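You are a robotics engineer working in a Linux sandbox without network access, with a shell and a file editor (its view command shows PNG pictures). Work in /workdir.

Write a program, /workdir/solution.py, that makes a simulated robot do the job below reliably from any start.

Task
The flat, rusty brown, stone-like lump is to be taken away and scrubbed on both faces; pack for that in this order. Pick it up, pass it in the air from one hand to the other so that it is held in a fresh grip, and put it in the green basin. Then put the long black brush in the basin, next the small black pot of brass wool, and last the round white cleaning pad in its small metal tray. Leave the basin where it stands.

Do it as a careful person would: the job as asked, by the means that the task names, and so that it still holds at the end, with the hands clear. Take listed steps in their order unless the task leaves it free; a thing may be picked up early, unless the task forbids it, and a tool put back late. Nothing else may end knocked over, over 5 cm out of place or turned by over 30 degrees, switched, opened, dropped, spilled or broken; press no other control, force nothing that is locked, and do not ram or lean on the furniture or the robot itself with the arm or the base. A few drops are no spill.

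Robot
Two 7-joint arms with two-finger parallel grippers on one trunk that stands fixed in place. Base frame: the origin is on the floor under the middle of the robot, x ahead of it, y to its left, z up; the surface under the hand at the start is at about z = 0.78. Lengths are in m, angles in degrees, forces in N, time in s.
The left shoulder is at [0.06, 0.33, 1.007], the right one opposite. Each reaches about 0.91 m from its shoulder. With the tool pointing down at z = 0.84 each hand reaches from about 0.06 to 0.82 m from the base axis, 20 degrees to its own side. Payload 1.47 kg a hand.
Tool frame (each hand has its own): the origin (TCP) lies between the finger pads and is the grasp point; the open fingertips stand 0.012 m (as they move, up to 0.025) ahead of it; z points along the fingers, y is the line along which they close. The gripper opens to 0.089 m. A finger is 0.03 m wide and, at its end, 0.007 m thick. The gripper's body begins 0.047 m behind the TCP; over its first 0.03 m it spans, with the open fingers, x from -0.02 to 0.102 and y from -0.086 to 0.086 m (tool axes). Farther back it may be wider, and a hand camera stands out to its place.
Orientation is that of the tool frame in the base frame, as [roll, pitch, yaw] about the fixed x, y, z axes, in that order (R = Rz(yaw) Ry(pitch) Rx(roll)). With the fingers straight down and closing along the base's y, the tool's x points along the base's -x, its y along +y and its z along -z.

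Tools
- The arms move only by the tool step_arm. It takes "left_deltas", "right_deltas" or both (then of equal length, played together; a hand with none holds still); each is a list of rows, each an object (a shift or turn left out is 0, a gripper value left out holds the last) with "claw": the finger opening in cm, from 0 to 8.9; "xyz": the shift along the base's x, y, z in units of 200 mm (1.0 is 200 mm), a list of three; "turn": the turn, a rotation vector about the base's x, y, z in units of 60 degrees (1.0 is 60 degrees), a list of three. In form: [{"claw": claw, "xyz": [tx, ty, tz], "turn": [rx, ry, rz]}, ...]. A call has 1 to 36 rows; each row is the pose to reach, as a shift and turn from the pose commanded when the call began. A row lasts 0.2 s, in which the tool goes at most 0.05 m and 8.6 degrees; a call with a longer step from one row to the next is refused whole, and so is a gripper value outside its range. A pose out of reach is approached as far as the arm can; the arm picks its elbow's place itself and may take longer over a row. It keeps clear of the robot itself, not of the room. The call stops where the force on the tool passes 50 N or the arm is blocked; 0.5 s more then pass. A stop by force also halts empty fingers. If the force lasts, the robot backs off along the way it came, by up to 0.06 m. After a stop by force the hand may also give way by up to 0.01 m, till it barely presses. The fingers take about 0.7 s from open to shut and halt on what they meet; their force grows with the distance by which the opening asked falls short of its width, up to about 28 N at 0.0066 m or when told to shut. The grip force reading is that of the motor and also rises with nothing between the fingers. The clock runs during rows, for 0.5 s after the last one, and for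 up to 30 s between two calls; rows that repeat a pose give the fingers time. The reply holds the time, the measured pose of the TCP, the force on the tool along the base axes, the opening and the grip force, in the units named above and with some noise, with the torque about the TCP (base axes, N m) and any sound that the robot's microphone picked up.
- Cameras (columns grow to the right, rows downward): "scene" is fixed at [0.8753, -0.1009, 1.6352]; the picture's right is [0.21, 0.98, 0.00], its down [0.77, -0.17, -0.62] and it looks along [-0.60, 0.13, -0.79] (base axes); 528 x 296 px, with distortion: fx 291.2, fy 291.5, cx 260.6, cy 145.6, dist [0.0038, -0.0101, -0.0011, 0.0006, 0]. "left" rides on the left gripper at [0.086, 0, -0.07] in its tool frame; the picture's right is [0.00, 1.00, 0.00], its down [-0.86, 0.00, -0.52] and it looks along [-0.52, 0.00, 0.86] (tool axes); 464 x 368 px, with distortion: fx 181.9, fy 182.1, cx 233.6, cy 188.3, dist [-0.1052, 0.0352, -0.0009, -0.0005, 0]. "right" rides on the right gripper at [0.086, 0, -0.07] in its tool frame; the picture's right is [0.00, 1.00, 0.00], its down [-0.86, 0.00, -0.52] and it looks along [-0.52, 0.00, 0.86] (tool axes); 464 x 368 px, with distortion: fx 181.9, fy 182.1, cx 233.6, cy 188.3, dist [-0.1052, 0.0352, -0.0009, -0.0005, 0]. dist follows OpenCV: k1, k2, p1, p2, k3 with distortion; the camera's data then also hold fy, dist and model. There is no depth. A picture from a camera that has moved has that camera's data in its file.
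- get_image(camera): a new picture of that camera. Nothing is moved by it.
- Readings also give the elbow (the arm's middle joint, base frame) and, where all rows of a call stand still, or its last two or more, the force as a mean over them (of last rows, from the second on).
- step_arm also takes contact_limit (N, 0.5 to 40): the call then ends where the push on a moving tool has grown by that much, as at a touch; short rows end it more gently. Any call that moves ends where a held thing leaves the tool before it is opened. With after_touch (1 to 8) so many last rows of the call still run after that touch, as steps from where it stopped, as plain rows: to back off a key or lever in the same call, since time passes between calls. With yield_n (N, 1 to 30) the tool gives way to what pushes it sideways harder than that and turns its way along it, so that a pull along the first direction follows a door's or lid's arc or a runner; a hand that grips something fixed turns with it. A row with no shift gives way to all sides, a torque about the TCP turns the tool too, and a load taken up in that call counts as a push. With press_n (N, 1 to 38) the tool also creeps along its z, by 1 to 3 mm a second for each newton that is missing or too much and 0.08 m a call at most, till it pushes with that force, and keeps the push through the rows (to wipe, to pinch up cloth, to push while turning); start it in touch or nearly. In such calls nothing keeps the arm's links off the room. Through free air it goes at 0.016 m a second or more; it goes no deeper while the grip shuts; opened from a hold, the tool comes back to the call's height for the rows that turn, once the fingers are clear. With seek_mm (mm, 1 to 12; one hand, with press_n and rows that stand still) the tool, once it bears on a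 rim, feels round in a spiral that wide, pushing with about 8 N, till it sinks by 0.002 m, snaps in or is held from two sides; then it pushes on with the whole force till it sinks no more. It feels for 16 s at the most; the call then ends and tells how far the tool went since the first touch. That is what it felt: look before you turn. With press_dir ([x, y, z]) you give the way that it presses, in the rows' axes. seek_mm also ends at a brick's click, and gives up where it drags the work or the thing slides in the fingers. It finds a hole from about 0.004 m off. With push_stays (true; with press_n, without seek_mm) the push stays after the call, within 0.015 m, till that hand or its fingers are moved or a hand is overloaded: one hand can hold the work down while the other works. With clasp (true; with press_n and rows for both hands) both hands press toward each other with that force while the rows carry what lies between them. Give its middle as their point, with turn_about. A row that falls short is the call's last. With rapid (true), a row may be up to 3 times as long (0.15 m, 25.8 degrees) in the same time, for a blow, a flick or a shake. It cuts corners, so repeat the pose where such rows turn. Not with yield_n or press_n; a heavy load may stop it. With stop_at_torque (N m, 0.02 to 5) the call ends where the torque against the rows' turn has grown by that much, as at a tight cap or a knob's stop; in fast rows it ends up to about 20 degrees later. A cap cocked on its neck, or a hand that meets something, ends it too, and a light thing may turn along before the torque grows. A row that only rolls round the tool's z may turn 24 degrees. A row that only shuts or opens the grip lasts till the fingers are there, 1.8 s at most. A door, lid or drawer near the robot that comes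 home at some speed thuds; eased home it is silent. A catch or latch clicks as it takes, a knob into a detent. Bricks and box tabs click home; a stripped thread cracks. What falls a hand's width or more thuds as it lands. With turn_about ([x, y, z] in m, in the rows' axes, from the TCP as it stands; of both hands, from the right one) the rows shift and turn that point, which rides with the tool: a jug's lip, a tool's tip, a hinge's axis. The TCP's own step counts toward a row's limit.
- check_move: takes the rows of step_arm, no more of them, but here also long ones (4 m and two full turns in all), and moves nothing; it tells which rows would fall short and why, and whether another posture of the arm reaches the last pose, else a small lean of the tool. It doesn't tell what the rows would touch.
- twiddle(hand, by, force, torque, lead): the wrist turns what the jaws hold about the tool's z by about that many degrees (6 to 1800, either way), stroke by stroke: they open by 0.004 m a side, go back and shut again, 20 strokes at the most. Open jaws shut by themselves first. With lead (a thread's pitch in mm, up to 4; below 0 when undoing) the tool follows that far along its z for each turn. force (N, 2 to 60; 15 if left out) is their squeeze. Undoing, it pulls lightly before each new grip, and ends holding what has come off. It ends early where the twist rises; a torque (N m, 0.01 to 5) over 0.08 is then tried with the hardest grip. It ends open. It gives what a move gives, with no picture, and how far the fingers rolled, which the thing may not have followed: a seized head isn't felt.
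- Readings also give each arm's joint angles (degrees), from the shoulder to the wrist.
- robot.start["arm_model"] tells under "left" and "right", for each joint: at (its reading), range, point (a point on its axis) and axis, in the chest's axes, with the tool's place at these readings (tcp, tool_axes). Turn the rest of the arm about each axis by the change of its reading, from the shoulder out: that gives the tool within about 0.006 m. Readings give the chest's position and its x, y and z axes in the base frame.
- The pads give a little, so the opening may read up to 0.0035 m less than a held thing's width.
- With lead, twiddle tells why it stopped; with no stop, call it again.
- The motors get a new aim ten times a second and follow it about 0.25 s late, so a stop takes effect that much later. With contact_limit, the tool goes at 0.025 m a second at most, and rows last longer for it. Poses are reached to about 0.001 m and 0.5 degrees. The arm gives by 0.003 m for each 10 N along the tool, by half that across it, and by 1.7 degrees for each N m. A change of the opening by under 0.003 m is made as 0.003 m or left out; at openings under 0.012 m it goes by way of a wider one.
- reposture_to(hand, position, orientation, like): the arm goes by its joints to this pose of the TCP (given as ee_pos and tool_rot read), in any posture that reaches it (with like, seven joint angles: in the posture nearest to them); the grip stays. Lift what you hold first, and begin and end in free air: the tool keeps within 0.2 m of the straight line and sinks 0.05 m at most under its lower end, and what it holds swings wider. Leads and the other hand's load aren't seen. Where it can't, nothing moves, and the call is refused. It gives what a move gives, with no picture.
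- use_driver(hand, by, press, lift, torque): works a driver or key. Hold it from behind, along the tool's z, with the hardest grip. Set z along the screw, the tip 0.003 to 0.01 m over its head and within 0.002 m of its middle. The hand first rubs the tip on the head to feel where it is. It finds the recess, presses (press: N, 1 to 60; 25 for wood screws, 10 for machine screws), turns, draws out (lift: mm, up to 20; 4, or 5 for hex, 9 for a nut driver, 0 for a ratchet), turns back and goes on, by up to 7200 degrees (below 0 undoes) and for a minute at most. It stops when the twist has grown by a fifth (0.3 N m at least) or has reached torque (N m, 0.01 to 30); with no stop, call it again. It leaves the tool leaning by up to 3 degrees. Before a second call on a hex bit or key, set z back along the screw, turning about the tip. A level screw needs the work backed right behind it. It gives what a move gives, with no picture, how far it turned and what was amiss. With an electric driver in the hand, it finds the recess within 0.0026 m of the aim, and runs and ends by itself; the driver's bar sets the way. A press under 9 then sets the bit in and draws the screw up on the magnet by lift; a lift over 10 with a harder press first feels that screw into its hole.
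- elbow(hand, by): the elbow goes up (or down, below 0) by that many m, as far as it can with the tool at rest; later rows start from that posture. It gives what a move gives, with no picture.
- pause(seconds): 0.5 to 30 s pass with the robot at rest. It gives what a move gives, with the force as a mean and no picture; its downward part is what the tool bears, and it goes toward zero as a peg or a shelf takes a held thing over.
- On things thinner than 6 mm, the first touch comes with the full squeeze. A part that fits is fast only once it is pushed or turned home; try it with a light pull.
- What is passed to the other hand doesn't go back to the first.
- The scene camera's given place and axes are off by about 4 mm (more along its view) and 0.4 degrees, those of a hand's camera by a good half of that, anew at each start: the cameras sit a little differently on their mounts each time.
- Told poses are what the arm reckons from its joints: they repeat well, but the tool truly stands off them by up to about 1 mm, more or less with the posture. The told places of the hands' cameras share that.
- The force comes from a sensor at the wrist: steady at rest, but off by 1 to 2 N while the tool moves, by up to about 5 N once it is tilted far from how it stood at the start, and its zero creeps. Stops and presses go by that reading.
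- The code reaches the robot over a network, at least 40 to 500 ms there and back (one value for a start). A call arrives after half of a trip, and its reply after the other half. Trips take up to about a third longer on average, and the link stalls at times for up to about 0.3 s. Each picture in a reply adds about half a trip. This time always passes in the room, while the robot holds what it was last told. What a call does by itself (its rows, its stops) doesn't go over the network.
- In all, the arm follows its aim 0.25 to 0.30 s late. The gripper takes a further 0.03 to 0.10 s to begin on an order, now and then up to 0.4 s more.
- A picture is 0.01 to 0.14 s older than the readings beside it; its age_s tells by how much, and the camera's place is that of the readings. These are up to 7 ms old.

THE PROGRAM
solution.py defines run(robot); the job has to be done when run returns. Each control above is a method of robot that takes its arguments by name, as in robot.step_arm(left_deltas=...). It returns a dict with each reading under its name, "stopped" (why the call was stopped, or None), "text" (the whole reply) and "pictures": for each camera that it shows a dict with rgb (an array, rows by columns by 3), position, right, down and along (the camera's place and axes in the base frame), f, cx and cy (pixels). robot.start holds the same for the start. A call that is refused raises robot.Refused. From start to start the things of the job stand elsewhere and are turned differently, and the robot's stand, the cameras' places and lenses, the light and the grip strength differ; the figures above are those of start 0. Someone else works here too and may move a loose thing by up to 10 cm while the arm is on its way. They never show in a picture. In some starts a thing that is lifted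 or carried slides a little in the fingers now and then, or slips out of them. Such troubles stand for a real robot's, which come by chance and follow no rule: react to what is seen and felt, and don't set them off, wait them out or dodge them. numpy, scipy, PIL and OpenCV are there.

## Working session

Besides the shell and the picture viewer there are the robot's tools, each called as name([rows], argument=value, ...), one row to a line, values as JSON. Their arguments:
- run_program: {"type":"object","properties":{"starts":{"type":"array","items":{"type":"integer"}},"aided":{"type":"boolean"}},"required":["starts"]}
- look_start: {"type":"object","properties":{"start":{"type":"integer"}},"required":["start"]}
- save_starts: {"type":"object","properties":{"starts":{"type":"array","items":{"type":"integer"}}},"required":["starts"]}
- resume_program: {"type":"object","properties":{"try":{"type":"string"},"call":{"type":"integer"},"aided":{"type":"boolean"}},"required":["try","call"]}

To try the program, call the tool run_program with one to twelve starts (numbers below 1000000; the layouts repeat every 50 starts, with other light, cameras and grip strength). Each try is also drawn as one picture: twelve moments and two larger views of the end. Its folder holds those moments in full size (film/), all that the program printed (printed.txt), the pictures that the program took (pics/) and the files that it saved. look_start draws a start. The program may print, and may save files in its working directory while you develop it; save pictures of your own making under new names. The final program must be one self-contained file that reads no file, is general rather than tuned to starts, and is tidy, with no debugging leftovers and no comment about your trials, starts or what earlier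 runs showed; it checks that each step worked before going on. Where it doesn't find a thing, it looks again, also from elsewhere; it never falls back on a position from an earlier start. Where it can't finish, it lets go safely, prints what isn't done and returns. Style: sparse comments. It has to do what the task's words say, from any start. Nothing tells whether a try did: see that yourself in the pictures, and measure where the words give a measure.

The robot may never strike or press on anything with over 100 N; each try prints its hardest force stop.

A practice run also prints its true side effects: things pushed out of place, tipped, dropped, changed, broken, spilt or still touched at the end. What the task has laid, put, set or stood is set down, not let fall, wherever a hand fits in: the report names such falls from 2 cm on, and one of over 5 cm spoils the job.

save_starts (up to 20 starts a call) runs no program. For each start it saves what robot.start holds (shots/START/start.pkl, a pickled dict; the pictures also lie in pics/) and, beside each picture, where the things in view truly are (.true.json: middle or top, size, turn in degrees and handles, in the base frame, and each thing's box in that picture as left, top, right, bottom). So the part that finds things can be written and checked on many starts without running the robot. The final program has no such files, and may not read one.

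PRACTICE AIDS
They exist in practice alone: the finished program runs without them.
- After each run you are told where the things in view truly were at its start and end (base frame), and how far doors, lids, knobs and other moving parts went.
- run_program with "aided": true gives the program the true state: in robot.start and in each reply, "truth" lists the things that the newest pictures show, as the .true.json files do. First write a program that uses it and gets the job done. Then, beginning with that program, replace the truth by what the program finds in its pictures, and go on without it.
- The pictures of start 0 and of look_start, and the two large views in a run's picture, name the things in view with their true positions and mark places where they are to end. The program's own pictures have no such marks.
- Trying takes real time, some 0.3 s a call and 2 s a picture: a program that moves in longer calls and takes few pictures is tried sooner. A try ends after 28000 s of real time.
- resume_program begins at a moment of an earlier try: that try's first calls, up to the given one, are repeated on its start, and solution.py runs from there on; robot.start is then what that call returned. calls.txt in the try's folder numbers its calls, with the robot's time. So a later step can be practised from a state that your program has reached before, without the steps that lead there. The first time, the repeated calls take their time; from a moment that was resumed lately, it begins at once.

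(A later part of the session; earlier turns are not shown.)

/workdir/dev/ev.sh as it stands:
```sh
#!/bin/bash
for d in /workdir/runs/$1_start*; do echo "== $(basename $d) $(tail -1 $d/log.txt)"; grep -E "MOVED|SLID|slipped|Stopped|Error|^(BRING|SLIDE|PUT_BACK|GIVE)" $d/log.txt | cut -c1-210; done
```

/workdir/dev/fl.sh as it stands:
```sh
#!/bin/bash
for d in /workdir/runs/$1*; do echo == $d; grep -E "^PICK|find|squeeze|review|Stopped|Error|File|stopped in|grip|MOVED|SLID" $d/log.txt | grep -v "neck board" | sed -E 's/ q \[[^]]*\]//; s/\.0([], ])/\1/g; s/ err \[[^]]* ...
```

run_program(starts=[0,101,105,107,108,110,115,116,117,118,120,123], aided=true)

```text
start 0: the program ran to its end; ended at 326 s after 120 calls; force stops 0; side effects: none; picture: runs/024_start0/film.png
truly, at the start (base frame, m): rusty scrap iron lump middle [0.31, -0.211, 0.792], turned -61.0 degrees; basin top [0.34, 0.13, 0.784], turned 90.0 degrees; flux brush middle [0.62, -0.015, 0.789], turned 94.0 degrees; brass wool tip cleaner middle [0.54, 0.13, 0.795], turned 90.0 degrees; alcohol pad middle [0.616, 0.123, 0.787], turned 86.0 degrees; basin middle [0.34, 0.13, 0.833], turned 90.0 degrees; soldering iron middle [0.573, 0.23, 0.825], turned -180.0 degrees; soldering station middle [0.544, 0.38, 0.83], turned 90.0 degrees; insulating tape middle [0.5, -0.165, 0.789], turned 90.0 degrees; lid middle [0.52, -0.07, 0.798], turned 90.0 degrees; soldering iron stand middle [0.58, 0.23, 0.807], turned 90.0 degrees; rosin tin middle [0.52, -0.07, 0.79], turned 90.0 degrees; soldering station switch middle [0.611, 0.344, 0.814], turned to -12.0 degrees (shut -12.0, open 12.0); tube neck board middle [0.535, -0.281, 0.789], turned 90.0 degrees; solder reel middle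 [0.566, 0.028, 0.794], turned 70.0 degrees; temperature dial middle [0.618, 0.398, 0.813], turned to 0.0 degrees (shut 0.0, open 270.0)
truly, at the end (base frame, m): rusty scrap iron lump middle [0.345, 0.083, 0.796], turned -142.0 degrees; basin top [0.34, 0.13, 0.784], turned 90.0 degrees; flux brush middle [0.288, 0.135, 0.793], turned 84.0 degrees; brass wool tip cleaner middle [0.343, 0.178, 0.799], turned 64.0 degrees; alcohol pad middle [0.408, 0.134, 0.791], turned -70.0 degrees; cross screwdriver middle [0.23, -0.45, 0.795], turned 90.0 degrees; soldering station plug middle [0.52, 0.653, 0.88], turned 0.0 degrees; soldering station middle [0.544, 0.38, 0.83], turned 90.0 degrees; soldering station cord middle [0.514, 0.56, 0.794]; anode cap middle [0.545, -0.445, 0.787], turned 90.0 degrees; degaussing lead middle [0.599, -0.556, 0.8]; tube screw middle [0.571, -0.682, 0.837], turned 99.0 degrees; temperature dial middle [0.618, 0.398, 0.813], turned to 0.0 degrees (shut 0.0, open 270.0); tube neck board middle [0.535, -0.281, 0.789], turned 90.0 degrees; soldering station switch middle [0.611, 0.344, 0.814], turned to -12.0 degrees (shut -12.0, open 12.0); basin middle [0.34, 0.13, 0.833], turned 90.0 degrees
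truly, parts that move: soldering station switch turns from -12 (shut) to 12 (open) degrees: -12 at the start, -12 to -12 on the way, -12 at the end; temperature dial turns from 0 (shut) to 270 (open) degrees: 0 at the start, 0 to 0 on the way, 0 at the end; lighter lever slides from 0 (shut) to 3 (open) mm: -0 at the start, -0 to -0 on the way, -0 at the end
All four things are in the basin.
cpu 13 s pics 27 calls 120

start 101: the program ran to its end; ended at 274 s after 113 calls; force stops 0; side effects: none; picture: runs/024_start101/film.png
truly, at the start (base frame, m): rusty scrap iron lump middle [0.38, -0.234, 0.792], turned -173.0 degrees; basin top [0.34, 0.13, 0.784], turned 90.0 degrees; flux brush middle [0.62, -0.015, 0.789], turned 94.0 degrees; brass wool tip cleaner middle [0.54, 0.13, 0.795], turned 90.0 degrees; alcohol pad middle [0.649, 0.125, 0.787], turned -25.0 degrees; basin middle [0.34, 0.13, 0.833], turned 90.0 degrees; soldering iron middle [0.573, 0.23, 0.825], turned -180.0 degrees; soldering station middle [0.544, 0.38, 0.83], turned 90.0 degrees; soldering iron stand middle [0.58, 0.23, 0.807], turned 90.0 degrees; insulating tape middle [0.5, -0.165, 0.789], turned 90.0 degrees; lid middle [0.52, -0.07, 0.798], turned 90.0 degrees; solder reel middle [0.566, 0.028, 0.794], turned 70.0 degrees; rosin tin middle [0.52, -0.07, 0.79], turned 90.0 degrees; soldering station switch middle [0.611, 0.344, 0.814], turned to -12.0 degrees (shut -12.0, open 12.0)
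truly, at the end (base frame, m): rusty scrap iron lump middle [0.343, 0.078, 0.796], turned 32.0 degrees; basin top [0.34, 0.13, 0.784], turned 90.0 degrees; flux brush middle [0.29, 0.135, 0.793], turned 85.0 degrees; brass wool tip cleaner middle [0.342, 0.18, 0.799], turned 49.0 degrees; alcohol pad middle [0.415, 0.131, 0.791], turned -176.0 degrees; cross screwdriver middle [0.23, -0.45, 0.795], turned 90.0 degrees; soldering station plug middle [0.52, 0.653, 0.88], turned 0.0 degrees; soldering station middle [0.544, 0.38, 0.83], turned 90.0 degrees; soldering station cord middle [0.514, 0.56, 0.794]; anode cap middle [0.545, -0.445, 0.787], turned 90.0 degrees; temperature dial middle [0.618, 0.398, 0.813], turned to 0.0 degrees (shut 0.0, open 270.0); tube neck board middle [0.535, -0.281, 0.789], turned 90.0 degrees; soldering station switch middle [0.611, 0.344, 0.814], turned to -12.0 degrees (shut -12.0, open 12.0); basin middle [0.34, 0.13, 0.833], turned 90.0 degrees
truly, parts that move: soldering station switch turns from -12 (shut) to 12 (open) degrees: -12 at the start, -12 to -12 on the way, -12 at the end; temperature dial turns from 0 (shut) to 270 (open) degrees: 0 at the start, 0 to 0 on the way, 0 at the end
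All four things are in the basin.
cpu 11 s pics 24 calls 113

start 105: the program ran to its end; ended at 335 s after 122 calls; force stops 0; side effects: none; picture: runs/024_start105/film.png
truly, at the start (base frame, m): rusty scrap iron lump middle [0.337, -0.314, 0.792], turned 149.0 degrees; basin top [0.34, 0.13, 0.784], turned 90.0 degrees; flux brush middle [0.333, -0.141, 0.789], turned -171.0 degrees; brass wool tip cleaner middle [0.54, 0.13, 0.795], turned 90.0 degrees; alcohol pad middle [0.655, 0.133, 0.787], turned -164.0 degrees; basin middle [0.34, 0.13, 0.833], turned 90.0 degrees; insulating tape middle [0.5, -0.165, 0.789], turned 90.0 degrees; lid middle [0.52, -0.07, 0.798], turned 90.0 degrees; soldering iron middle [0.573, 0.23, 0.825], turned -180.0 degrees; tube neck board middle [0.535, -0.281, 0.789], turned 90.0 degrees; solder reel middle [0.566, 0.028, 0.794], turned 70.0 degrees; rosin tin middle [0.52, -0.07, 0.79], turned 90.0 degrees
truly, at the end (base frame, m): rusty scrap iron lump middle [0.342, 0.074, 0.796], turned 27.0 degrees; basin top [0.34, 0.13, 0.784], turned 90.0 degrees; flux brush middle [0.285, 0.134, 0.793], turned 84.0 degrees; brass wool tip cleaner middle [0.336, 0.18, 0.799], turned 51.0 degrees; alcohol pad middle [0.413, 0.129, 0.791], turned 60.0 degrees; cross screwdriver middle [0.23, -0.45, 0.795], turned 90.0 degrees; soldering station middle [0.544, 0.38, 0.83], turned 90.0 degrees; soldering station cord middle [0.514, 0.56, 0.794]; anode cap middle [0.545, -0.445, 0.787], turned 90.0 degrees; degaussing lead middle [0.599, -0.556, 0.8]; tube screw middle [0.571, -0.682, 0.837], turned 99.0 degrees; temperature dial middle [0.618, 0.398, 0.813], turned to 0.0 degrees (shut 0.0, open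 270.0); tube neck board middle [0.535, -0.281, 0.789], turned 90.0 degrees; soldering station switch middle [0.611, 0.344, 0.814], turned to -12.0 degrees (shut -12.0, open 12.0); basin middle [0.34, 0.13, 0.833], turned 90.0 degrees
truly, parts that move: temperature dial turns from 0 (shut) to 270 (open) degrees: 0 at the start, 0 to 0 on the way, 0 at the end; soldering station switch turns from -12 (shut) to 12 (open) degrees: -12 at the start, -12 to -12 on the way, -12 at the end
All four things are in the basin.
cpu 14 s pics 28 calls 122

start 107: the program ran to its end; ended at 344 s after 133 calls; force stops 0; side effects: none; picture: runs/024_start107/film.png
truly, at the start (base frame, m): rusty scrap iron lump middle [0.287, -0.108, 0.792], turned -60.0 degrees; basin top [0.34, 0.18, 0.784], turned 90.0 degrees; flux brush middle [0.62, 0.035, 0.789], turned 94.0 degrees; brass wool tip cleaner middle [0.54, 0.18, 0.795], turned 90.0 degrees; alcohol pad middle [0.649, 0.163, 0.787], turned 93.0 degrees; basin middle [0.34, 0.18, 0.833], turned 90.0 degrees; insulating tape middle [0.5, -0.115, 0.789], turned 90.0 degrees; lid middle [0.52, -0.02, 0.798], turned 90.0 degrees; rosin tin middle [0.52, -0.02, 0.79], turned 90.0 degrees; tube neck board middle [0.535, -0.231, 0.789], turned 90.0 degrees
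truly, at the end (base frame, m): rusty scrap iron lump middle [0.343, 0.133, 0.796], turned -142.0 degrees; basin top [0.34, 0.18, 0.784], turned 90.0 degrees; flux brush middle [0.292, 0.185, 0.793], turned 82.0 degrees; brass wool tip cleaner middle [0.346, 0.229, 0.799], turned 62.0 degrees; alcohol pad middle [0.412, 0.193, 0.791], turned -74.0 degrees; cross screwdriver middle [0.23, -0.4, 0.795], turned 90.0 degrees; soldering station middle [0.544, 0.43, 0.83], turned 90.0 degrees; soldering station plug middle [0.52, 0.703, 0.88], turned 0.0 degrees; soldering station cord middle [0.514, 0.61, 0.794]; anode cap middle [0.545, -0.395, 0.787], turned 90.0 degrees; basin middle [0.34, 0.18, 0.833], turned 90.0 degrees; temperature dial middle [0.619, 0.448, 0.813], turned to 0.0 degrees (shut 0.0, open 270.0); soldering station switch middle [0.611, 0.394, 0.814], turned to -12.0 degrees (shut -12.0, open 12.0); soldering iron middle [0.573, 0.28, 0.825], turned -180.0 degrees; tube neck board middle [0.535, -0.231, 0.789], turned 90.0 degrees
truly, parts that move: temperature dial turns from 0 (shut) to 270 (open) degrees: 0 at the start, 0 to 0 on the way, 0 at the end; soldering station switch turns from -12 (shut) to 12 (open) degrees: -12 at the start, -12 to -12 on the way, -12 at the end
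the rusty lump slipped from the right hand; fetching it again
All four things are in the basin.
cpu 14 s pics 30 calls 133

start 108: the program ran to its end; ended at 270 s after 111 calls; force stops 0; side effects: none; picture: runs/024_start108/film.png
truly, at the start (base frame, m): rusty scrap iron lump middle [0.316, -0.242, 0.792], turned -24.0 degrees; basin top [0.34, 0.18, 0.784], turned 90.0 degrees; flux brush middle [0.62, 0.035, 0.789], turned 94.0 degrees; brass wool tip cleaner middle [0.54, 0.18, 0.795], turned 90.0 degrees; alcohol pad middle [0.663, 0.184, 0.787], turned -69.0 degrees; basin middle [0.34, 0.18, 0.833], turned 90.0 degrees; insulating tape middle [0.5, -0.115, 0.789], turned 90.0 degrees; lid middle [0.52, -0.02, 0.798], turned 90.0 degrees; rosin tin middle [0.52, -0.02, 0.79], turned 90.0 degrees; tube neck board middle [0.535, -0.231, 0.789], turned 90.0 degrees; solder reel middle [0.566, 0.077, 0.794], turned 70.0 degrees; soldering iron middle [0.573, 0.28, 0.825], turned -180.0 degrees
truly, at the end (base frame, m): rusty scrap iron lump middle [0.343, 0.133, 0.796], turned -144.0 degrees; basin top [0.34, 0.18, 0.784], turned 90.0 degrees; flux brush middle [0.288, 0.189, 0.793], turned 82.0 degrees; brass wool tip cleaner middle [0.343, 0.229, 0.799], turned 81.0 degrees; alcohol pad middle [0.411, 0.198, 0.791], turned 132.0 degrees; cross screwdriver middle [0.23, -0.4, 0.795], turned 90.0 degrees; soldering station middle [0.544, 0.43, 0.83], turned 90.0 degrees; soldering station plug middle [0.52, 0.703, 0.88], turned 0.0 degrees; soldering station cord middle [0.514, 0.61, 0.794]; anode cap middle [0.545, -0.395, 0.787], turned 90.0 degrees; basin middle [0.34, 0.18, 0.833], turned 90.0 degrees; temperature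 dial middle [0.619, 0.448, 0.813], turned to 0.0 degrees (shut 0.0, open 270.0); soldering station switch middle [0.611, 0.394, 0.814], turned to -12.0 degrees (shut -12.0, open 12.0); soldering iron middle [0.573, 0.28, 0.825], turned -180.0 degrees; tube neck board middle [0.535, -0.231, 0.789], turned 90.0 degrees
truly, parts that move: temperature dial turns from 0 (shut) to 270 (open) degrees: 0 at the start, 0 to 0 on the way, 0 at the end; soldering station switch turns from -12 (shut) to 12 (open) degrees: -12 at the start, -12 to -12 on the way, -12 at the end
All four things are in the basin.
cpu 11 s pics 24 calls 111

start 110: the program ran to its end; ended at 269 s after 110 calls; force stops 0; side effects: none; picture: runs/024_start110/film.png
truly, at the start (base frame, m): rusty scrap iron lump middle [0.374, -0.066, 0.792], turned -87.0 degrees; basin top [0.34, 0.18, 0.784], turned 90.0 degrees; flux brush middle [0.62, 0.035, 0.789], turned 94.0 degrees; brass wool tip cleaner middle [0.54, 0.18, 0.795], turned 90.0 degrees; alcohol pad middle [0.625, 0.19, 0.787], turned 90.0 degrees; basin middle [0.34, 0.18, 0.833], turned 90.0 degrees; lid middle [0.52, -0.02, 0.798], turned 90.0 degrees; soldering iron middle [0.573, 0.28, 0.825], turned -180.0 degrees; insulating tape middle [0.5, -0.115, 0.789], turned 90.0 degrees; soldering station middle [0.544, 0.43, 0.83], turned 90.0 degrees; rosin tin middle [0.52, -0.02, 0.79], turned 90.0 degrees; soldering iron stand middle [0.58, 0.28, 0.807], turned 90.0 degrees; solder reel middle [0.566, 0.077, 0.794], turned 70.0 degrees; tube neck board middle [0.535, -0.231, 0.789], turned 90.0 degrees; soldering station switch middle [0.611, 0.394, 0.814], turned to -12.0 degrees (shut -12.0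, open 12.0); thick cable offcut middle [0.678, -0.092, 0.784]
truly, at the end (base frame, m): rusty scrap iron lump middle [0.343, 0.133, 0.796], turned -141.0 degrees; basin top [0.34, 0.18, 0.784], turned 90.0 degrees; flux brush middle [0.292, 0.186, 0.793], turned 82.0 degrees; brass wool tip cleaner middle [0.345, 0.226, 0.799], turned 51.0 degrees; alcohol pad middle [0.409, 0.19, 0.791], turned -39.0 degrees; cross screwdriver middle [0.23, -0.4, 0.795], turned 90.0 degrees; soldering station middle [0.544, 0.43, 0.83], turned 90.0 degrees; soldering station plug middle [0.52, 0.703, 0.88], turned 0.0 degrees; soldering station cord middle [0.514, 0.61, 0.794]; anode cap middle [0.545, -0.395, 0.787], turned 90.0 degrees; basin middle [0.34, 0.18, 0.833], turned 90.0 degrees; temperature dial middle [0.619, 0.448, 0.813], turned to 0.0 degrees (shut 0.0, open 270.0); soldering station switch middle [0.611, 0.394, 0.814], turned to -12.0 degrees (shut -12.0, open 12.0); soldering iron middle [0.573, 0.28, 0.825], turned -180.0 degrees; tube neck board middle [0.535, -0.231, 0.789], turned 90.0 degrees
truly, parts that move: soldering station switch turns from -12 (shut) to 12 (open) degrees: -12 at the start, -12 to -12 on the way, -12 at the end; temperature dial turns from 0 (shut) to 270 (open) degrees: 0 at the start, 0 to 0 on the way, 0 at the end; lighter lever slides from 0 (shut) to 3 (open) mm: -0 at the start, -0 to -0 on the way, -0 at the end
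All four things are in the basin.
cpu 11 s pics 24 calls 110

start 115: the program ran to its end; ended at 325 s after 123 calls; force stops 0; side effects: none; picture: runs/024_start115/film.png
truly, at the start (base frame, m): rusty scrap iron lump middle [0.234, -0.221, 0.792], turned 132.0 degrees; basin top [0.34, 0.13, 0.784], turned 90.0 degrees; flux brush middle [0.62, -0.015, 0.789], turned 94.0 degrees; brass wool tip cleaner middle [0.54, 0.13, 0.795], turned 90.0 degrees; alcohol pad middle [0.635, 0.138, 0.787], turned -121.0 degrees; basin middle [0.34, 0.13, 0.833], turned 90.0 degrees; lid middle [0.52, -0.07, 0.798], turned 90.0 degrees; insulating tape middle [0.5, -0.165, 0.789], turned 90.0 degrees; rosin tin middle [0.52, -0.07, 0.79], turned 90.0 degrees; solder reel middle [0.566, 0.027, 0.794], turned 70.0 degrees; tube neck board middle [0.535, -0.281, 0.789], turned 90.0 degrees; soldering iron middle [0.573, 0.23, 0.825], turned -180.0 degrees; soldering station middle [0.544, 0.38, 0.83], turned 90.0 degrees; soldering iron stand middle [0.58, 0.23, 0.807], turned 90.0 degrees
truly, at the end (base frame, m): rusty scrap iron lump middle [0.342, 0.079, 0.796], turned 32.0 degrees; basin top [0.34, 0.13, 0.784], turned 90.0 degrees; flux brush middle [0.288, 0.136, 0.793], turned 85.0 degrees; brass wool tip cleaner middle [0.345, 0.179, 0.799], turned 34.0 degrees; alcohol pad middle [0.41, 0.129, 0.791], turned 20.0 degrees; cross screwdriver middle [0.23, -0.45, 0.795], turned 90.0 degrees; soldering station middle [0.544, 0.38, 0.83], turned 90.0 degrees; soldering station cord middle [0.514, 0.56, 0.794]; anode cap middle [0.545, -0.445, 0.787], turned 90.0 degrees; degaussing lead middle [0.599, -0.556, 0.8]; tube neck board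 middle [0.535, -0.281, 0.789], turned 90.0 degrees; basin middle [0.34, 0.13, 0.833], turned 90.0 degrees
truly, parts that move: soldering station switch turns from -12 (shut) to 12 (open) degrees: -12 at the start, -12 to -12 on the way, -12 at the end; temperature dial turns from 0 (shut) to 270 (open) degrees: 0 at the start, 0 to 0 on the way, 0 at the end
All four things are in the basin.
cpu 12 s pics 28 calls 123

start 116: the program ran to its end; ended at 348 s after 137 calls; force stops 0; side effects: none; picture: runs/024_start116/film.png
truly, at the start (base frame, m): rusty scrap iron lump middle [0.292, -0.182, 0.792], turned -120.0 degrees; basin top [0.34, 0.18, 0.784], turned 90.0 degrees; flux brush middle [0.62, 0.035, 0.789], turned 94.0 degrees; brass wool tip cleaner middle [0.54, 0.18, 0.795], turned 90.0 degrees; alcohol pad middle [0.65, 0.174, 0.787], turned 128.0 degrees; basin middle [0.34, 0.18, 0.833], turned 90.0 degrees; insulating tape middle [0.5, -0.115, 0.789], turned 90.0 degrees; lid middle [0.52, -0.02, 0.798], turned 90.0 degrees; rosin tin middle [0.52, -0.02, 0.79], turned 90.0 degrees; tube neck board middle [0.535, -0.231, 0.789], turned 90.0 degrees; solder reel middle [0.566, 0.077, 0.794], turned 70.0 degrees; soldering iron middle [0.573, 0.28, 0.825], turned -180.0 degrees; soldering station middle [0.544, 0.43, 0.83], turned 90.0 degrees; thick cable offcut middle [0.678, -0.092, 0.784]
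truly, at the end (base frame, m): rusty scrap iron lump middle [0.344, 0.126, 0.796], turned 28.0 degrees; basin top [0.34, 0.18, 0.784], turned 90.0 degrees; flux brush middle [0.292, 0.184, 0.793], turned 82.0 degrees; brass wool tip cleaner middle [0.346, 0.231, 0.799], turned 50.0 degrees; alcohol pad middle [0.411, 0.194, 0.791], turned -24.0 degrees; cross screwdriver middle [0.23, -0.4, 0.795], turned 90.0 degrees; soldering station middle [0.544, 0.43, 0.83], turned 90.0 degrees; soldering station plug middle [0.52, 0.703, 0.88], turned 0.0 degrees; soldering station cord middle [0.514, 0.61, 0.794]; anode cap middle [0.545, -0.395, 0.787], turned 90.0 degrees; basin middle [0.34, 0.18, 0.833], turned 90.0 degrees; temperature dial middle [0.619, 0.448, 0.813], turned to 0.0 degrees (shut 0.0, open 270.0); soldering station switch middle [0.611, 0.394, 0.814], turned to -12.0 degrees (shut -12.0, open 12.0); soldering iron middle [0.573, 0.28, 0.825], turned -180.0 degrees; tube neck board middle [0.535, -0.231, 0.789], turned 90.0 degrees
truly, parts that move: temperature dial turns from 0 (shut) to 270 (open) degrees: 0 at the start, 0 to 0 on the way, 0 at the end; soldering station switch turns from -12 (shut) to 12 (open) degrees: -12 at the start, -12 to -12 on the way, -12 at the end
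the cleaning pad slipped from the left hand; fetching it again
All four things are in the basin.
cpu 14 s pics 30 calls 137

start 117: the program ran to its end; ended at 372 s after 141 calls; force stops 0; side effects: none; picture: runs/024_start117/film.png
truly, at the start (base frame, m): rusty scrap iron lump middle [0.279, -0.125, 0.792], turned 28.0 degrees; basin top [0.34, 0.13, 0.784], turned 90.0 degrees; flux brush middle [0.62, -0.015, 0.789], turned 94.0 degrees; brass wool tip cleaner middle [0.54, 0.13, 0.795], turned 90.0 degrees; alcohol pad middle [0.617, 0.123, 0.787], turned -81.0 degrees; basin middle [0.34, 0.13, 0.833], turned 90.0 degrees; soldering iron middle [0.573, 0.23, 0.825], turned -180.0 degrees; solder reel middle [0.566, 0.028, 0.794], turned 70.0 degrees; soldering station middle [0.544, 0.38, 0.83], turned 90.0 degrees; soldering iron stand middle [0.58, 0.23, 0.807], turned 90.0 degrees; lid middle [0.52, -0.07, 0.798], turned 90.0 degrees; insulating tape middle [0.5, -0.165, 0.789], turned 90.0 degrees; rosin tin middle [0.52, -0.07, 0.79], turned 90.0 degrees; soldering station switch middle [0.611, 0.344, 0.814], turned to -12.0 degrees (shut -12.0, open 12.0)
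truly, at the end (base frame, m): rusty scrap iron lump middle [0.341, 0.082, 0.796], turned 35.0 degrees; basin top [0.34, 0.13, 0.784], turned 90.0 degrees; flux brush middle [0.288, 0.135, 0.793], turned 84.0 degrees; brass wool tip cleaner middle [0.347, 0.183, 0.799], turned 71.0 degrees; alcohol pad middle [0.412, 0.124, 0.791], turned 124.0 degrees; cross screwdriver middle [0.23, -0.45, 0.795], turned 90.0 degrees; soldering station plug middle [0.52, 0.653, 0.88], turned 0.0 degrees; soldering station middle [0.544, 0.38, 0.83], turned 90.0 degrees; soldering station cord middle [0.514, 0.56, 0.794]; anode cap middle [0.545, -0.445, 0.787], turned 90.0 degrees; temperature dial middle [0.618, 0.398, 0.813], turned to 0.0 degrees (shut 0.0, open 270.0); tube neck board middle [0.535, -0.281, 0.789], turned 90.0 degrees; soldering station switch middle [0.611, 0.344, 0.814], turned to -12.0 degrees (shut -12.0, open 12.0); basin middle [0.34, 0.13, 0.833], turned 90.0 degrees
truly, parts that move: soldering station switch turns from -12 (shut) to 12 (open) degrees: -12 at the start, -12 to -12 on the way, -12 at the end; temperature dial turns from 0 (shut) to 270 (open) degrees: 0 at the start, 0 to 0 on the way, 0 at the end
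the rusty lump slipped from the right hand; fetching it again
All four things are in the basin.
cpu 14 s pics 30 calls 141

start 118: the program ran to its end; ended at 255 s after 112 calls; force stops 0; side effects: none; picture: runs/024_start118/film.png
truly, at the start (base frame, m): rusty scrap iron lump middle [0.383, -0.316, 0.792], turned 177.0 degrees; basin top [0.34, 0.13, 0.784], turned 90.0 degrees; flux brush middle [0.62, -0.015, 0.789], turned 94.0 degrees; brass wool tip cleaner middle [0.549, 0.14, 0.795], turned -176.0 degrees; alcohol pad middle [0.649, 0.135, 0.787], turned -128.0 degrees; basin middle [0.34, 0.13, 0.833], turned 90.0 degrees; soldering iron middle [0.573, 0.23, 0.825], turned -180.0 degrees; solder reel middle [0.566, 0.027, 0.794], turned 70.0 degrees; lid middle [0.52, -0.07, 0.798], turned 90.0 degrees; soldering iron stand middle [0.58, 0.23, 0.807], turned 90.0 degrees; soldering station middle [0.544, 0.38, 0.83], turned 90.0 degrees; rosin tin middle [0.52, -0.07, 0.79], turned 90.0 degrees; insulating tape middle [0.5, -0.165, 0.789], turned 90.0 degrees
truly, at the end (base frame, m): rusty scrap iron lump middle [0.339, 0.078, 0.796], turned 31.0 degrees; basin top [0.34, 0.13, 0.784], turned 90.0 degrees; flux brush middle [0.288, 0.136, 0.793], turned 84.0 degrees; brass wool tip cleaner middle [0.339, 0.177, 0.799], turned 118.0 degrees; alcohol pad middle [0.41, 0.142, 0.791], turned 87.0 degrees; cross screwdriver middle [0.23, -0.45, 0.795], turned 90.0 degrees; soldering station plug middle [0.52, 0.653, 0.88], turned 0.0 degrees; soldering station middle [0.544, 0.38, 0.83], turned 90.0 degrees; soldering station cord middle [0.514, 0.56, 0.794]; anode cap middle [0.545, -0.445, 0.787], turned 90.0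 degrees; degaussing lead middle [0.599, -0.556, 0.8]; tube screw middle [0.57, -0.682, 0.837], turned 99.0 degrees; temperature dial middle [0.619, 0.398, 0.813], turned to 0.0 degrees (shut 0.0, open 270.0); tube neck board middle [0.535, -0.281, 0.789], turned 90.0 degrees; soldering station switch middle [0.611, 0.344, 0.814], turned to -12.0 degrees (shut -12.0, open 12.0); basin middle [0.34, 0.13, 0.833], turned 90.0 degrees
truly, parts that move: temperature dial turns from 0 (shut) to 270 (open) degrees: 0 at the start, 0 to 0 on the way, 0 at the end; soldering station switch turns from -12 (shut) to 12 (open) degrees: -12 at the start, -12 to -12 on the way, -12 at the end; lighter lever slides from 0 (shut) to 3 (open) mm: -0 at the start, -0 to -0 on the way, -0 at the end
All four things are in the basin.
cpu 11 s pics 24 calls 112

start 120: the program ran to its end; ended at 342 s after 131 calls; force stops 0; side effects: none; picture: runs/024_start120/film.png
truly, at the start (base frame, m): rusty scrap iron lump middle [0.258, -0.075, 0.792], turned 159.0 degrees; basin top [0.34, 0.18, 0.784], turned 90.0 degrees; flux brush middle [0.632, 0.02, 0.789], turned 89.0 degrees; brass wool tip cleaner middle [0.54, 0.18, 0.795], turned 90.0 degrees; alcohol pad middle [0.659, 0.184, 0.787], turned -111.0 degrees; basin middle [0.34, 0.18, 0.833], turned 90.0 degrees; lid middle [0.52, -0.02, 0.798], turned 90.0 degrees; insulating tape middle [0.5, -0.115, 0.789], turned 90.0 degrees; rosin tin middle [0.52, -0.02, 0.79], turned 90.0 degrees; soldering iron middle [0.573, 0.28, 0.825], turned -180.0 degrees
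truly, at the end (base frame, m): rusty scrap iron lump middle [0.34, 0.128, 0.796], turned 32.0 degrees; basin top [0.34, 0.18, 0.784], turned 90.0 degrees; flux brush middle [0.291, 0.202, 0.793], turned 61.0 degrees; brass wool tip cleaner middle [0.355, 0.222, 0.799], turned 42.0 degrees; alcohol pad middle [0.419, 0.181, 0.791], turned 80.0 degrees; cross screwdriver middle [0.23, -0.4, 0.795], turned 90.0 degrees; soldering station middle [0.544, 0.43, 0.83], turned 90.0 degrees; soldering station plug middle [0.52, 0.703, 0.88], turned 0.0 degrees; soldering station cord middle [0.514, 0.61, 0.794]; anode cap middle [0.545, -0.395, 0.787], turned 90.0 degrees; basin middle [0.34, 0.18, 0.833], turned 90.0 degrees; degaussing lead middle [0.599, -0.506, 0.8]; temperature dial middle [0.618, 0.448, 0.813], turned to 0.0 degrees (shut 0.0, open 270.0); soldering station switch middle [0.611, 0.394, 0.814], turned to -12.0 degrees (shut -12.0, open 12.0); soldering iron middle [0.573, 0.28, 0.825], turned -180.0 degrees; tube neck board middle [0.535, -0.231, 0.789], turned 90.0 degrees
truly, parts that move: temperature dial turns from 0 (shut) to 270 (open) degrees: 0 at the start, 0 to 0 on the way, 0 at the end; soldering station switch turns from -12 (shut) to 12 (open) degrees: -12 at the start, -12 to -12 on the way, -12 at the end; lighter lever slides from 0 (shut) to 3 (open) mm: -0 at the start, -0 to -0 on the way, -0 at the end
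All four things are in the basin.
cpu 14 s pics 29 calls 131

start 123: the program ran to its end; ended at 299 s after 112 calls; force stops 0; side effects: none; picture: runs/024_start123/film.png
truly, at the start (base frame, m): rusty scrap iron lump middle [0.34, -0.333, 0.792], turned -73.0 degrees; basin top [0.34, 0.08, 0.784], turned 90.0 degrees; flux brush middle [0.62, -0.065, 0.789], turned 94.0 degrees; brass wool tip cleaner middle [0.54, 0.08, 0.795], turned 90.0 degrees; alcohol pad middle [0.658, 0.061, 0.787], turned -64.0 degrees; basin middle [0.34, 0.08, 0.833], turned 90.0 degrees; soldering iron middle [0.573, 0.18, 0.825], turned -180.0 degrees; soldering iron stand middle [0.58, 0.18, 0.807], turned 90.0 degrees; solder reel middle [0.566, -0.022, 0.794], turned 70.0 degrees; soldering station middle [0.544, 0.33, 0.83], turned 90.0 degrees; lid middle [0.52, -0.12, 0.798], turned 90.0 degrees; insulating tape middle [0.5, -0.215, 0.789], turned 90.0 degrees; rosin tin middle [0.52, -0.12, 0.79], turned 90.0 degrees; soldering station switch middle [0.611, 0.294, 0.814], turned to -12.0 degrees (shut -12.0, open 12.0); tube neck board middle [0.535, -0.331, 0.789], turned 90.0 degrees; temperature dial middle [0.618, 0.348, 0.813], turned to 0.0 degrees (shut 0.0, open 270.0)
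truly, at the end (base frame, m): rusty scrap iron lump middle [0.344, 0.032, 0.796], turned -141.0 degrees; basin top [0.34, 0.08, 0.784], turned 90.0 degrees; flux brush middle [0.288, 0.082, 0.793], turned 88.0 degrees; brass wool tip cleaner middle [0.338, 0.129, 0.799], turned 69.0 degrees; alcohol pad middle [0.412, 0.092, 0.791], turned 144.0 degrees; soldering station plug middle [0.52, 0.603, 0.88], turned 0.0 degrees; cross screwdriver middle [0.23, -0.5, 0.795], turned 90.0 degrees; soldering station cord middle [0.514, 0.51, 0.794]; soldering station middle [0.544, 0.33, 0.83], turned 90.0 degrees; anode cap middle [0.545, -0.495, 0.787], turned 90.0 degrees; tube neck board middle [0.535, -0.331, 0.789], turned 90.0 degrees; temperature dial middle [0.618, 0.348, 0.813], turned to 0.0 degrees (shut 0.0, open 270.0); insulating tape middle [0.5, -0.215, 0.789], turned 90.0 degrees; bench power supply plug middle [0.68, 0.603, 0.88], turned 0.0 degrees; soldering station switch middle [0.611, 0.294, 0.814], turned to -12.0 degrees (shut -12.0, open 12.0)
truly, parts that move: soldering station switch turns from -12 (shut) to 12 (open) degrees: -12 at the start, -12 to -12 on the way, -12 at the end; temperature dial turns from 0 (shut) to 270 (open) degrees: 0 at the start, 0 to 0 on the way, 0 at the end
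All four things are in the basin.
cpu 11 s pics 24 calls 112
```

```bash
cd /workdir/dev && ./ev.sh 024 | sed -E 's/\.0([], ])/\1/g; s/rusty scrap iron //' | cut -c1-170; grep -h review ../runs/024*/log.txt | cut -c1-90 | sed -E 's/\.0([], ])/\1/g'
```

```text
== 024_start0 cpu 13 s pics 27 calls 120
  MOVED call 11 lump [0.31, -0.211, 0.792] -> [0.383, -0.182, 0.792] d 0.079 yaw -61 -> -66 tilt 0
== 024_start101 cpu 11 s pics 24 calls 113
  SLID call 35 t 82-85 left rusty lump [1, -0, 15] -> [0, -0, 18] tilt 13 -> 41 z 0.969 w 0.0234 
  SLID call 60 t 141-146 left black brush [36, 0, 17] -> [37, -0, 19] tilt 0 -> 2 z 1.016 w 0.0119 
== 024_start105 cpu 14 s pics 28 calls 122
  MOVED call 11 lump [0.337, -0.314, 0.792] -> [0.435, -0.308, 0.792] d 0.098 yaw 149 -> 157 tilt 0
  MOVED call 19 neck board wire [0.698, -0.367, 0.834] -> [0.699, -0.356, 0.832] d 0.011 yaw None -> None tilt None
  MOVED call 26 neck board wire [0.699, -0.356, 0.832] -> [0.698, -0.367, 0.834] d 0.011 yaw None -> None tilt None
== 024_start107 cpu 14 s pics 30 calls 133
  MOVED call 11 lump [0.287, -0.108, 0.792] -> [0.291, -0.195, 0.792] d 0.087 yaw -60 -> -62 tilt 0
the rusty lump slipped from the right hand; fetching it again
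== 024_start108 cpu 11 s pics 24 calls 111
  MOVED call 9 neck board wire [0.698, -0.314, 0.834] -> [0.698, -0.306, 0.832] d 0.008 yaw None -> None tilt None
== 024_start110 cpu 11 s pics 24 calls 110
== 024_start115 cpu 12 s pics 28 calls 123
  MOVED call 98 alcohol pad [0.635, 0.138, 0.787] -> [0.557, 0.152, 0.787] d 0.079 yaw -121 -> -115 tilt 0
== 024_start116 cpu 14 s pics 30 calls 137
  MOVED call 11 lump [0.292, -0.182, 0.792] -> [0.254, -0.096, 0.792] d 0.094 yaw -120 -> -127 tilt 0
  SLID call 29 t 76-82 right rusty lump [3, 0, 8] -> [2, 1, 12] tilt 1 -> 11 z 0.945 w 0.0808 
  SLID call 112 t 279-282 left cleaning pad [-2, 1, 16] -> [5, -10, 168] tilt 0 -> 0 z 0.787 w 0 stopped in row 9 (left hand): the held thing left the tool; the commanded
the cleaning pad slipped from the left hand; fetching it again
== 024_start117 cpu 14 s pics 30 calls 141
  SLID call 20 t 51-55 right rusty lump [-6, -1, 8] -> [-0, 2, 161] tilt 10 -> 0 z 0.792 w 0 stopped in row 16 (right hand): the held thing left the tool; the commanded p
the rusty lump slipped from the right hand; fetching it again
  SLID call 75 t 195-198 left black brush [35, 0, 17] -> [34, 0, 21] tilt 0 -> 3 z 1.015 w 0.012 
  MOVED call 91 brass wool tip cleaner [0.54, 0.13, 0.795] -> [0.506, 0.101, 0.795] d 0.045 yaw 90 -> 92 tilt 0
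== 024_start118 cpu 11 s pics 24 calls 112
  MOVED call 10 neck board wire [0.698, -0.356, 0.832] -> [0.698, -0.367, 0.834] d 0.011 yaw None -> None tilt None
  MOVED call 14 neck board wire [0.698, -0.364, 0.834] -> [0.698, -0.356, 0.832] d 0.008 yaw None -> None tilt None
== 024_start120 cpu 14 s pics 29 calls 131
  MOVED call 11 lump [0.258, -0.075, 0.792] -> [0.267, -0.159, 0.792] d 0.084 yaw 159 -> 161 tilt 0
== 024_start123 cpu 11 s pics 24 calls 112
  review: swing 0 middle [35, -0, 16] ('TRUE', [34, -0, 16], 0)
  review: swing 0 middle [36, 0, 16] ('TRUE', [37, -0, 19], 2)
  review: swing 0 middle [37, 1, 17] ('TRUE', [37, 1, 16], 0)
  review: swing 0 middle [35, 0, 16] ('TRUE', [34, -0, 18], 2)
  review: swing 0 middle [36, -0, 16] ('TRUE', [35, -1, 17], 0)
  review: swing 0 middle [36, -1, 16] ('TRUE', [34, -0, 16], 0)
  review: swing 0 middle [35, -0, 17] ('TRUE', [34, -1, 16], 0)
  review: swing 0 middle [36, -0, 16] ('TRUE', [36, 1, 17], 1)
  review: swing 0 middle [36, -1, 17] ('TRUE', [35, 0, 20], 3)
  review: swing 0 middle [36, -0, 17] ('TRUE', [34, -0, 16], 0)
  review: swing 0 middle [30, -0, 16] ('TRUE', [26, 0, 17], 0)
  review: swing 0 middle [36, 0, 17] ('TRUE', [35, -1, 17], 0)
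```

```bash
cd /workdir/dev && mkdir -p bak2 && cp p*.py wrap.py bak2/ && cat seg.sh; for r in 117 107; do echo == $r; grep -n -m1 slipped ../runs/024_start$r/log.txt; awk '/^PICK/{p=1} p{print} /slipped/{exit}' ../runs/024_start$r/log.txt | sed -E 's/ q \[[^]]*\]//; s/\.0([], ])/\1/g' | cut -c1-190 | tail -17; done
```

```text
#!/bin/bash
# seg.sh RUN FROMCALL TOCALL
awk -v a=$2 -v b=$3 '{ if (match($0,/^  \[[0-9]+ /)) c=substr($0,4,RLENGTH-4)+0; if (c>=a && c<=b) print }' /workdir/runs/$1/log.txt | sed -E 's/ q \[[^]]*\]//; s/\.0([],])/\1/g; s/ err \[[^]]*\] [0-9.]+//' | cut -c1-${4:-190}
== 117
30:the rusty lump slipped from the right hand; fetching it again
  [8 23s] r [0.279, -0.133, 0.935] [2, 8, 75]  err [-0.1, 0, 0] 0.4 w 0.0888 F [-0.2, -0.3, 0.3]  
  pic 3 right look_closely call 9
  find rusty lump pic 3 score 0.96 [0.278, -0.124] ang 388 roll 0 ERR [-0.8, 1.4] yaw -0.5 tilt 0
  grip ('right', [0.281, -0.121, 0.801], [2, 8, 77], 'cost 0.72')
CLOSE_ON rusty lump
  [10 26s] r [0.277, -0.134, 0.935] [2, 8, 77]  err [0.2, -0, 0.1] 0.1 w 0.0888 F [-0.2, 0, 0.2]  
  [11 32s] r [0.281, -0.121, 0.841] [2, 8, 77] T err [-0.3, 0.2, 0.4] 0.2 w 0.0888 F [-0.3, -0.1, 0.2] IN [-12, -0, 48] tilt 0 yaw -49 
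  pic 4 right close_on call 12
  find rusty lump pic 4 score 0.97 [0.278, -0.123] ang 29 roll 0 ERR [-1, 1.5] yaw 0.7 tilt 0
  [13 34s] r [0.28, -0.12, 0.831] [2, 8, 78]  err [0.2, -0.2, 0.1] 0.1 w 0.0888 F [-0.3, 0, 0.3] IN [-10, -1, 38] tilt 0 yaw -50 
  [14 38s] r [0.28, -0.12, 0.801] [2, 8, 78] T err [-0.1, 0.3, -0.3] 0.1 w 0.0888 F [-0.3, -0.2, 0.3] IN [-6, -0, 8] tilt 0 yaw -50 
  [15 39s] r [0.284, -0.121, 0.801] [2, 8, 78]  err [-0.2, 0.3, -0.1] 0 w 0.0888 F [-0.2, 0, 0.4] IN [-6, -4, 8] tilt 0 yaw -50 
  squeeze right 0.0813 28 [1.3, 1.4, 0.2]
  [18 46s] r [0.284, -0.121, 0.965] [1, 8, 78]  err [-0.2, -1, -0.4] 0.1 w 0.0813 F [-0.1, 0, -8.6] IN [-6, -1, 9] tilt 0 yaw -49 
PASS_OVER rusty lump
  SLID call 20 t 51-55 right rusty lump [-6, -1, 8] -> [-0, 2, 161] tilt 10 -> 0 z 0.792 w 0 stopped in row 16 (right hand): the held thing left the tool; the commanded pose is now th
the rusty lump slipped from the right hand; fetching it again
== 107
43:the rusty lump slipped from the right hand; fetching it again
  pic 5 right look_closely call 15
  find rusty lump pic 5 score 0.95 [0.295, -0.194] ang 297 roll 0 ERR [4.3, 1.3] yaw -0.6 tilt 0
  grip ('right', [0.298, -0.196, 0.799], [0, -0, -13], 'cost 0.07')
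  [16 40s] r [0.298, -0.196, 0.935] [0, -0, -13]  err [-0.5, -0, -0.5] 0.2 w 0.0888 F [-0.1, -0.2, 0.2]  
  pic 6 right look_closely call 17
  find rusty lump pic 6 score 0.95 [0.295, -0.195] ang 299 roll 0 ERR [3.6, 0.4] yaw 0.8 tilt 0
  grip ('right', [0.297, -0.197, 0.799], [0, -0, -12], 'cost 0.06')
CLOSE_ON rusty lump
  [18 42s] r [0.297, -0.197, 0.935] [0, -0, -12]  err [-0.4, 0.5, 0.4] 0.4 w 0.0888 F [0.1, 0.3, 0]  
  [19 48s] r [0.297, -0.197, 0.839] [0, -0, -12] T err [0.4, -0.6, -0.2] 0.1 w 0.0888 F [-0.2, -0.3, 0.4] IN [-7, -1, 47] tilt 0 yaw -50 
  pic 7 right close_on call 20
  find rusty lump pic 7 score 0.96 [0.294, -0.195] ang -60 roll 0 ERR [3.5, 0.3] yaw 1.5 tilt 0
  [21 51s] r [0.297, -0.197, 0.829] [0, -0, -11]  err [-0.3, 0.1, 0.1] 0.1 w 0.0888 F [0, 0.2, 0.3] IN [-6, -1, 37] tilt 0 yaw -51 
  [22 54s] r [0.297, -0.197, 0.799] [0, -0, -11] T err [-0, -0.1, 0.1] 0.4 w 0.0888 F [-0.2, -0.3, 0.3] IN [-6, -1, 7] tilt 0 yaw -51 
  [23 56s] r [0.296, -0.201, 0.799] [-0, -0, -11]  err [0.3, 0.8, -0.1] 0 w 0.0888 F [0, 0, 0.2] IN [-6, -4, 7] tilt 0 yaw -51 
  squeeze right 0.0816 27.7 [-1.7, 0.9, 5.3]
the rusty lump slipped from the right hand; fetching it again
```

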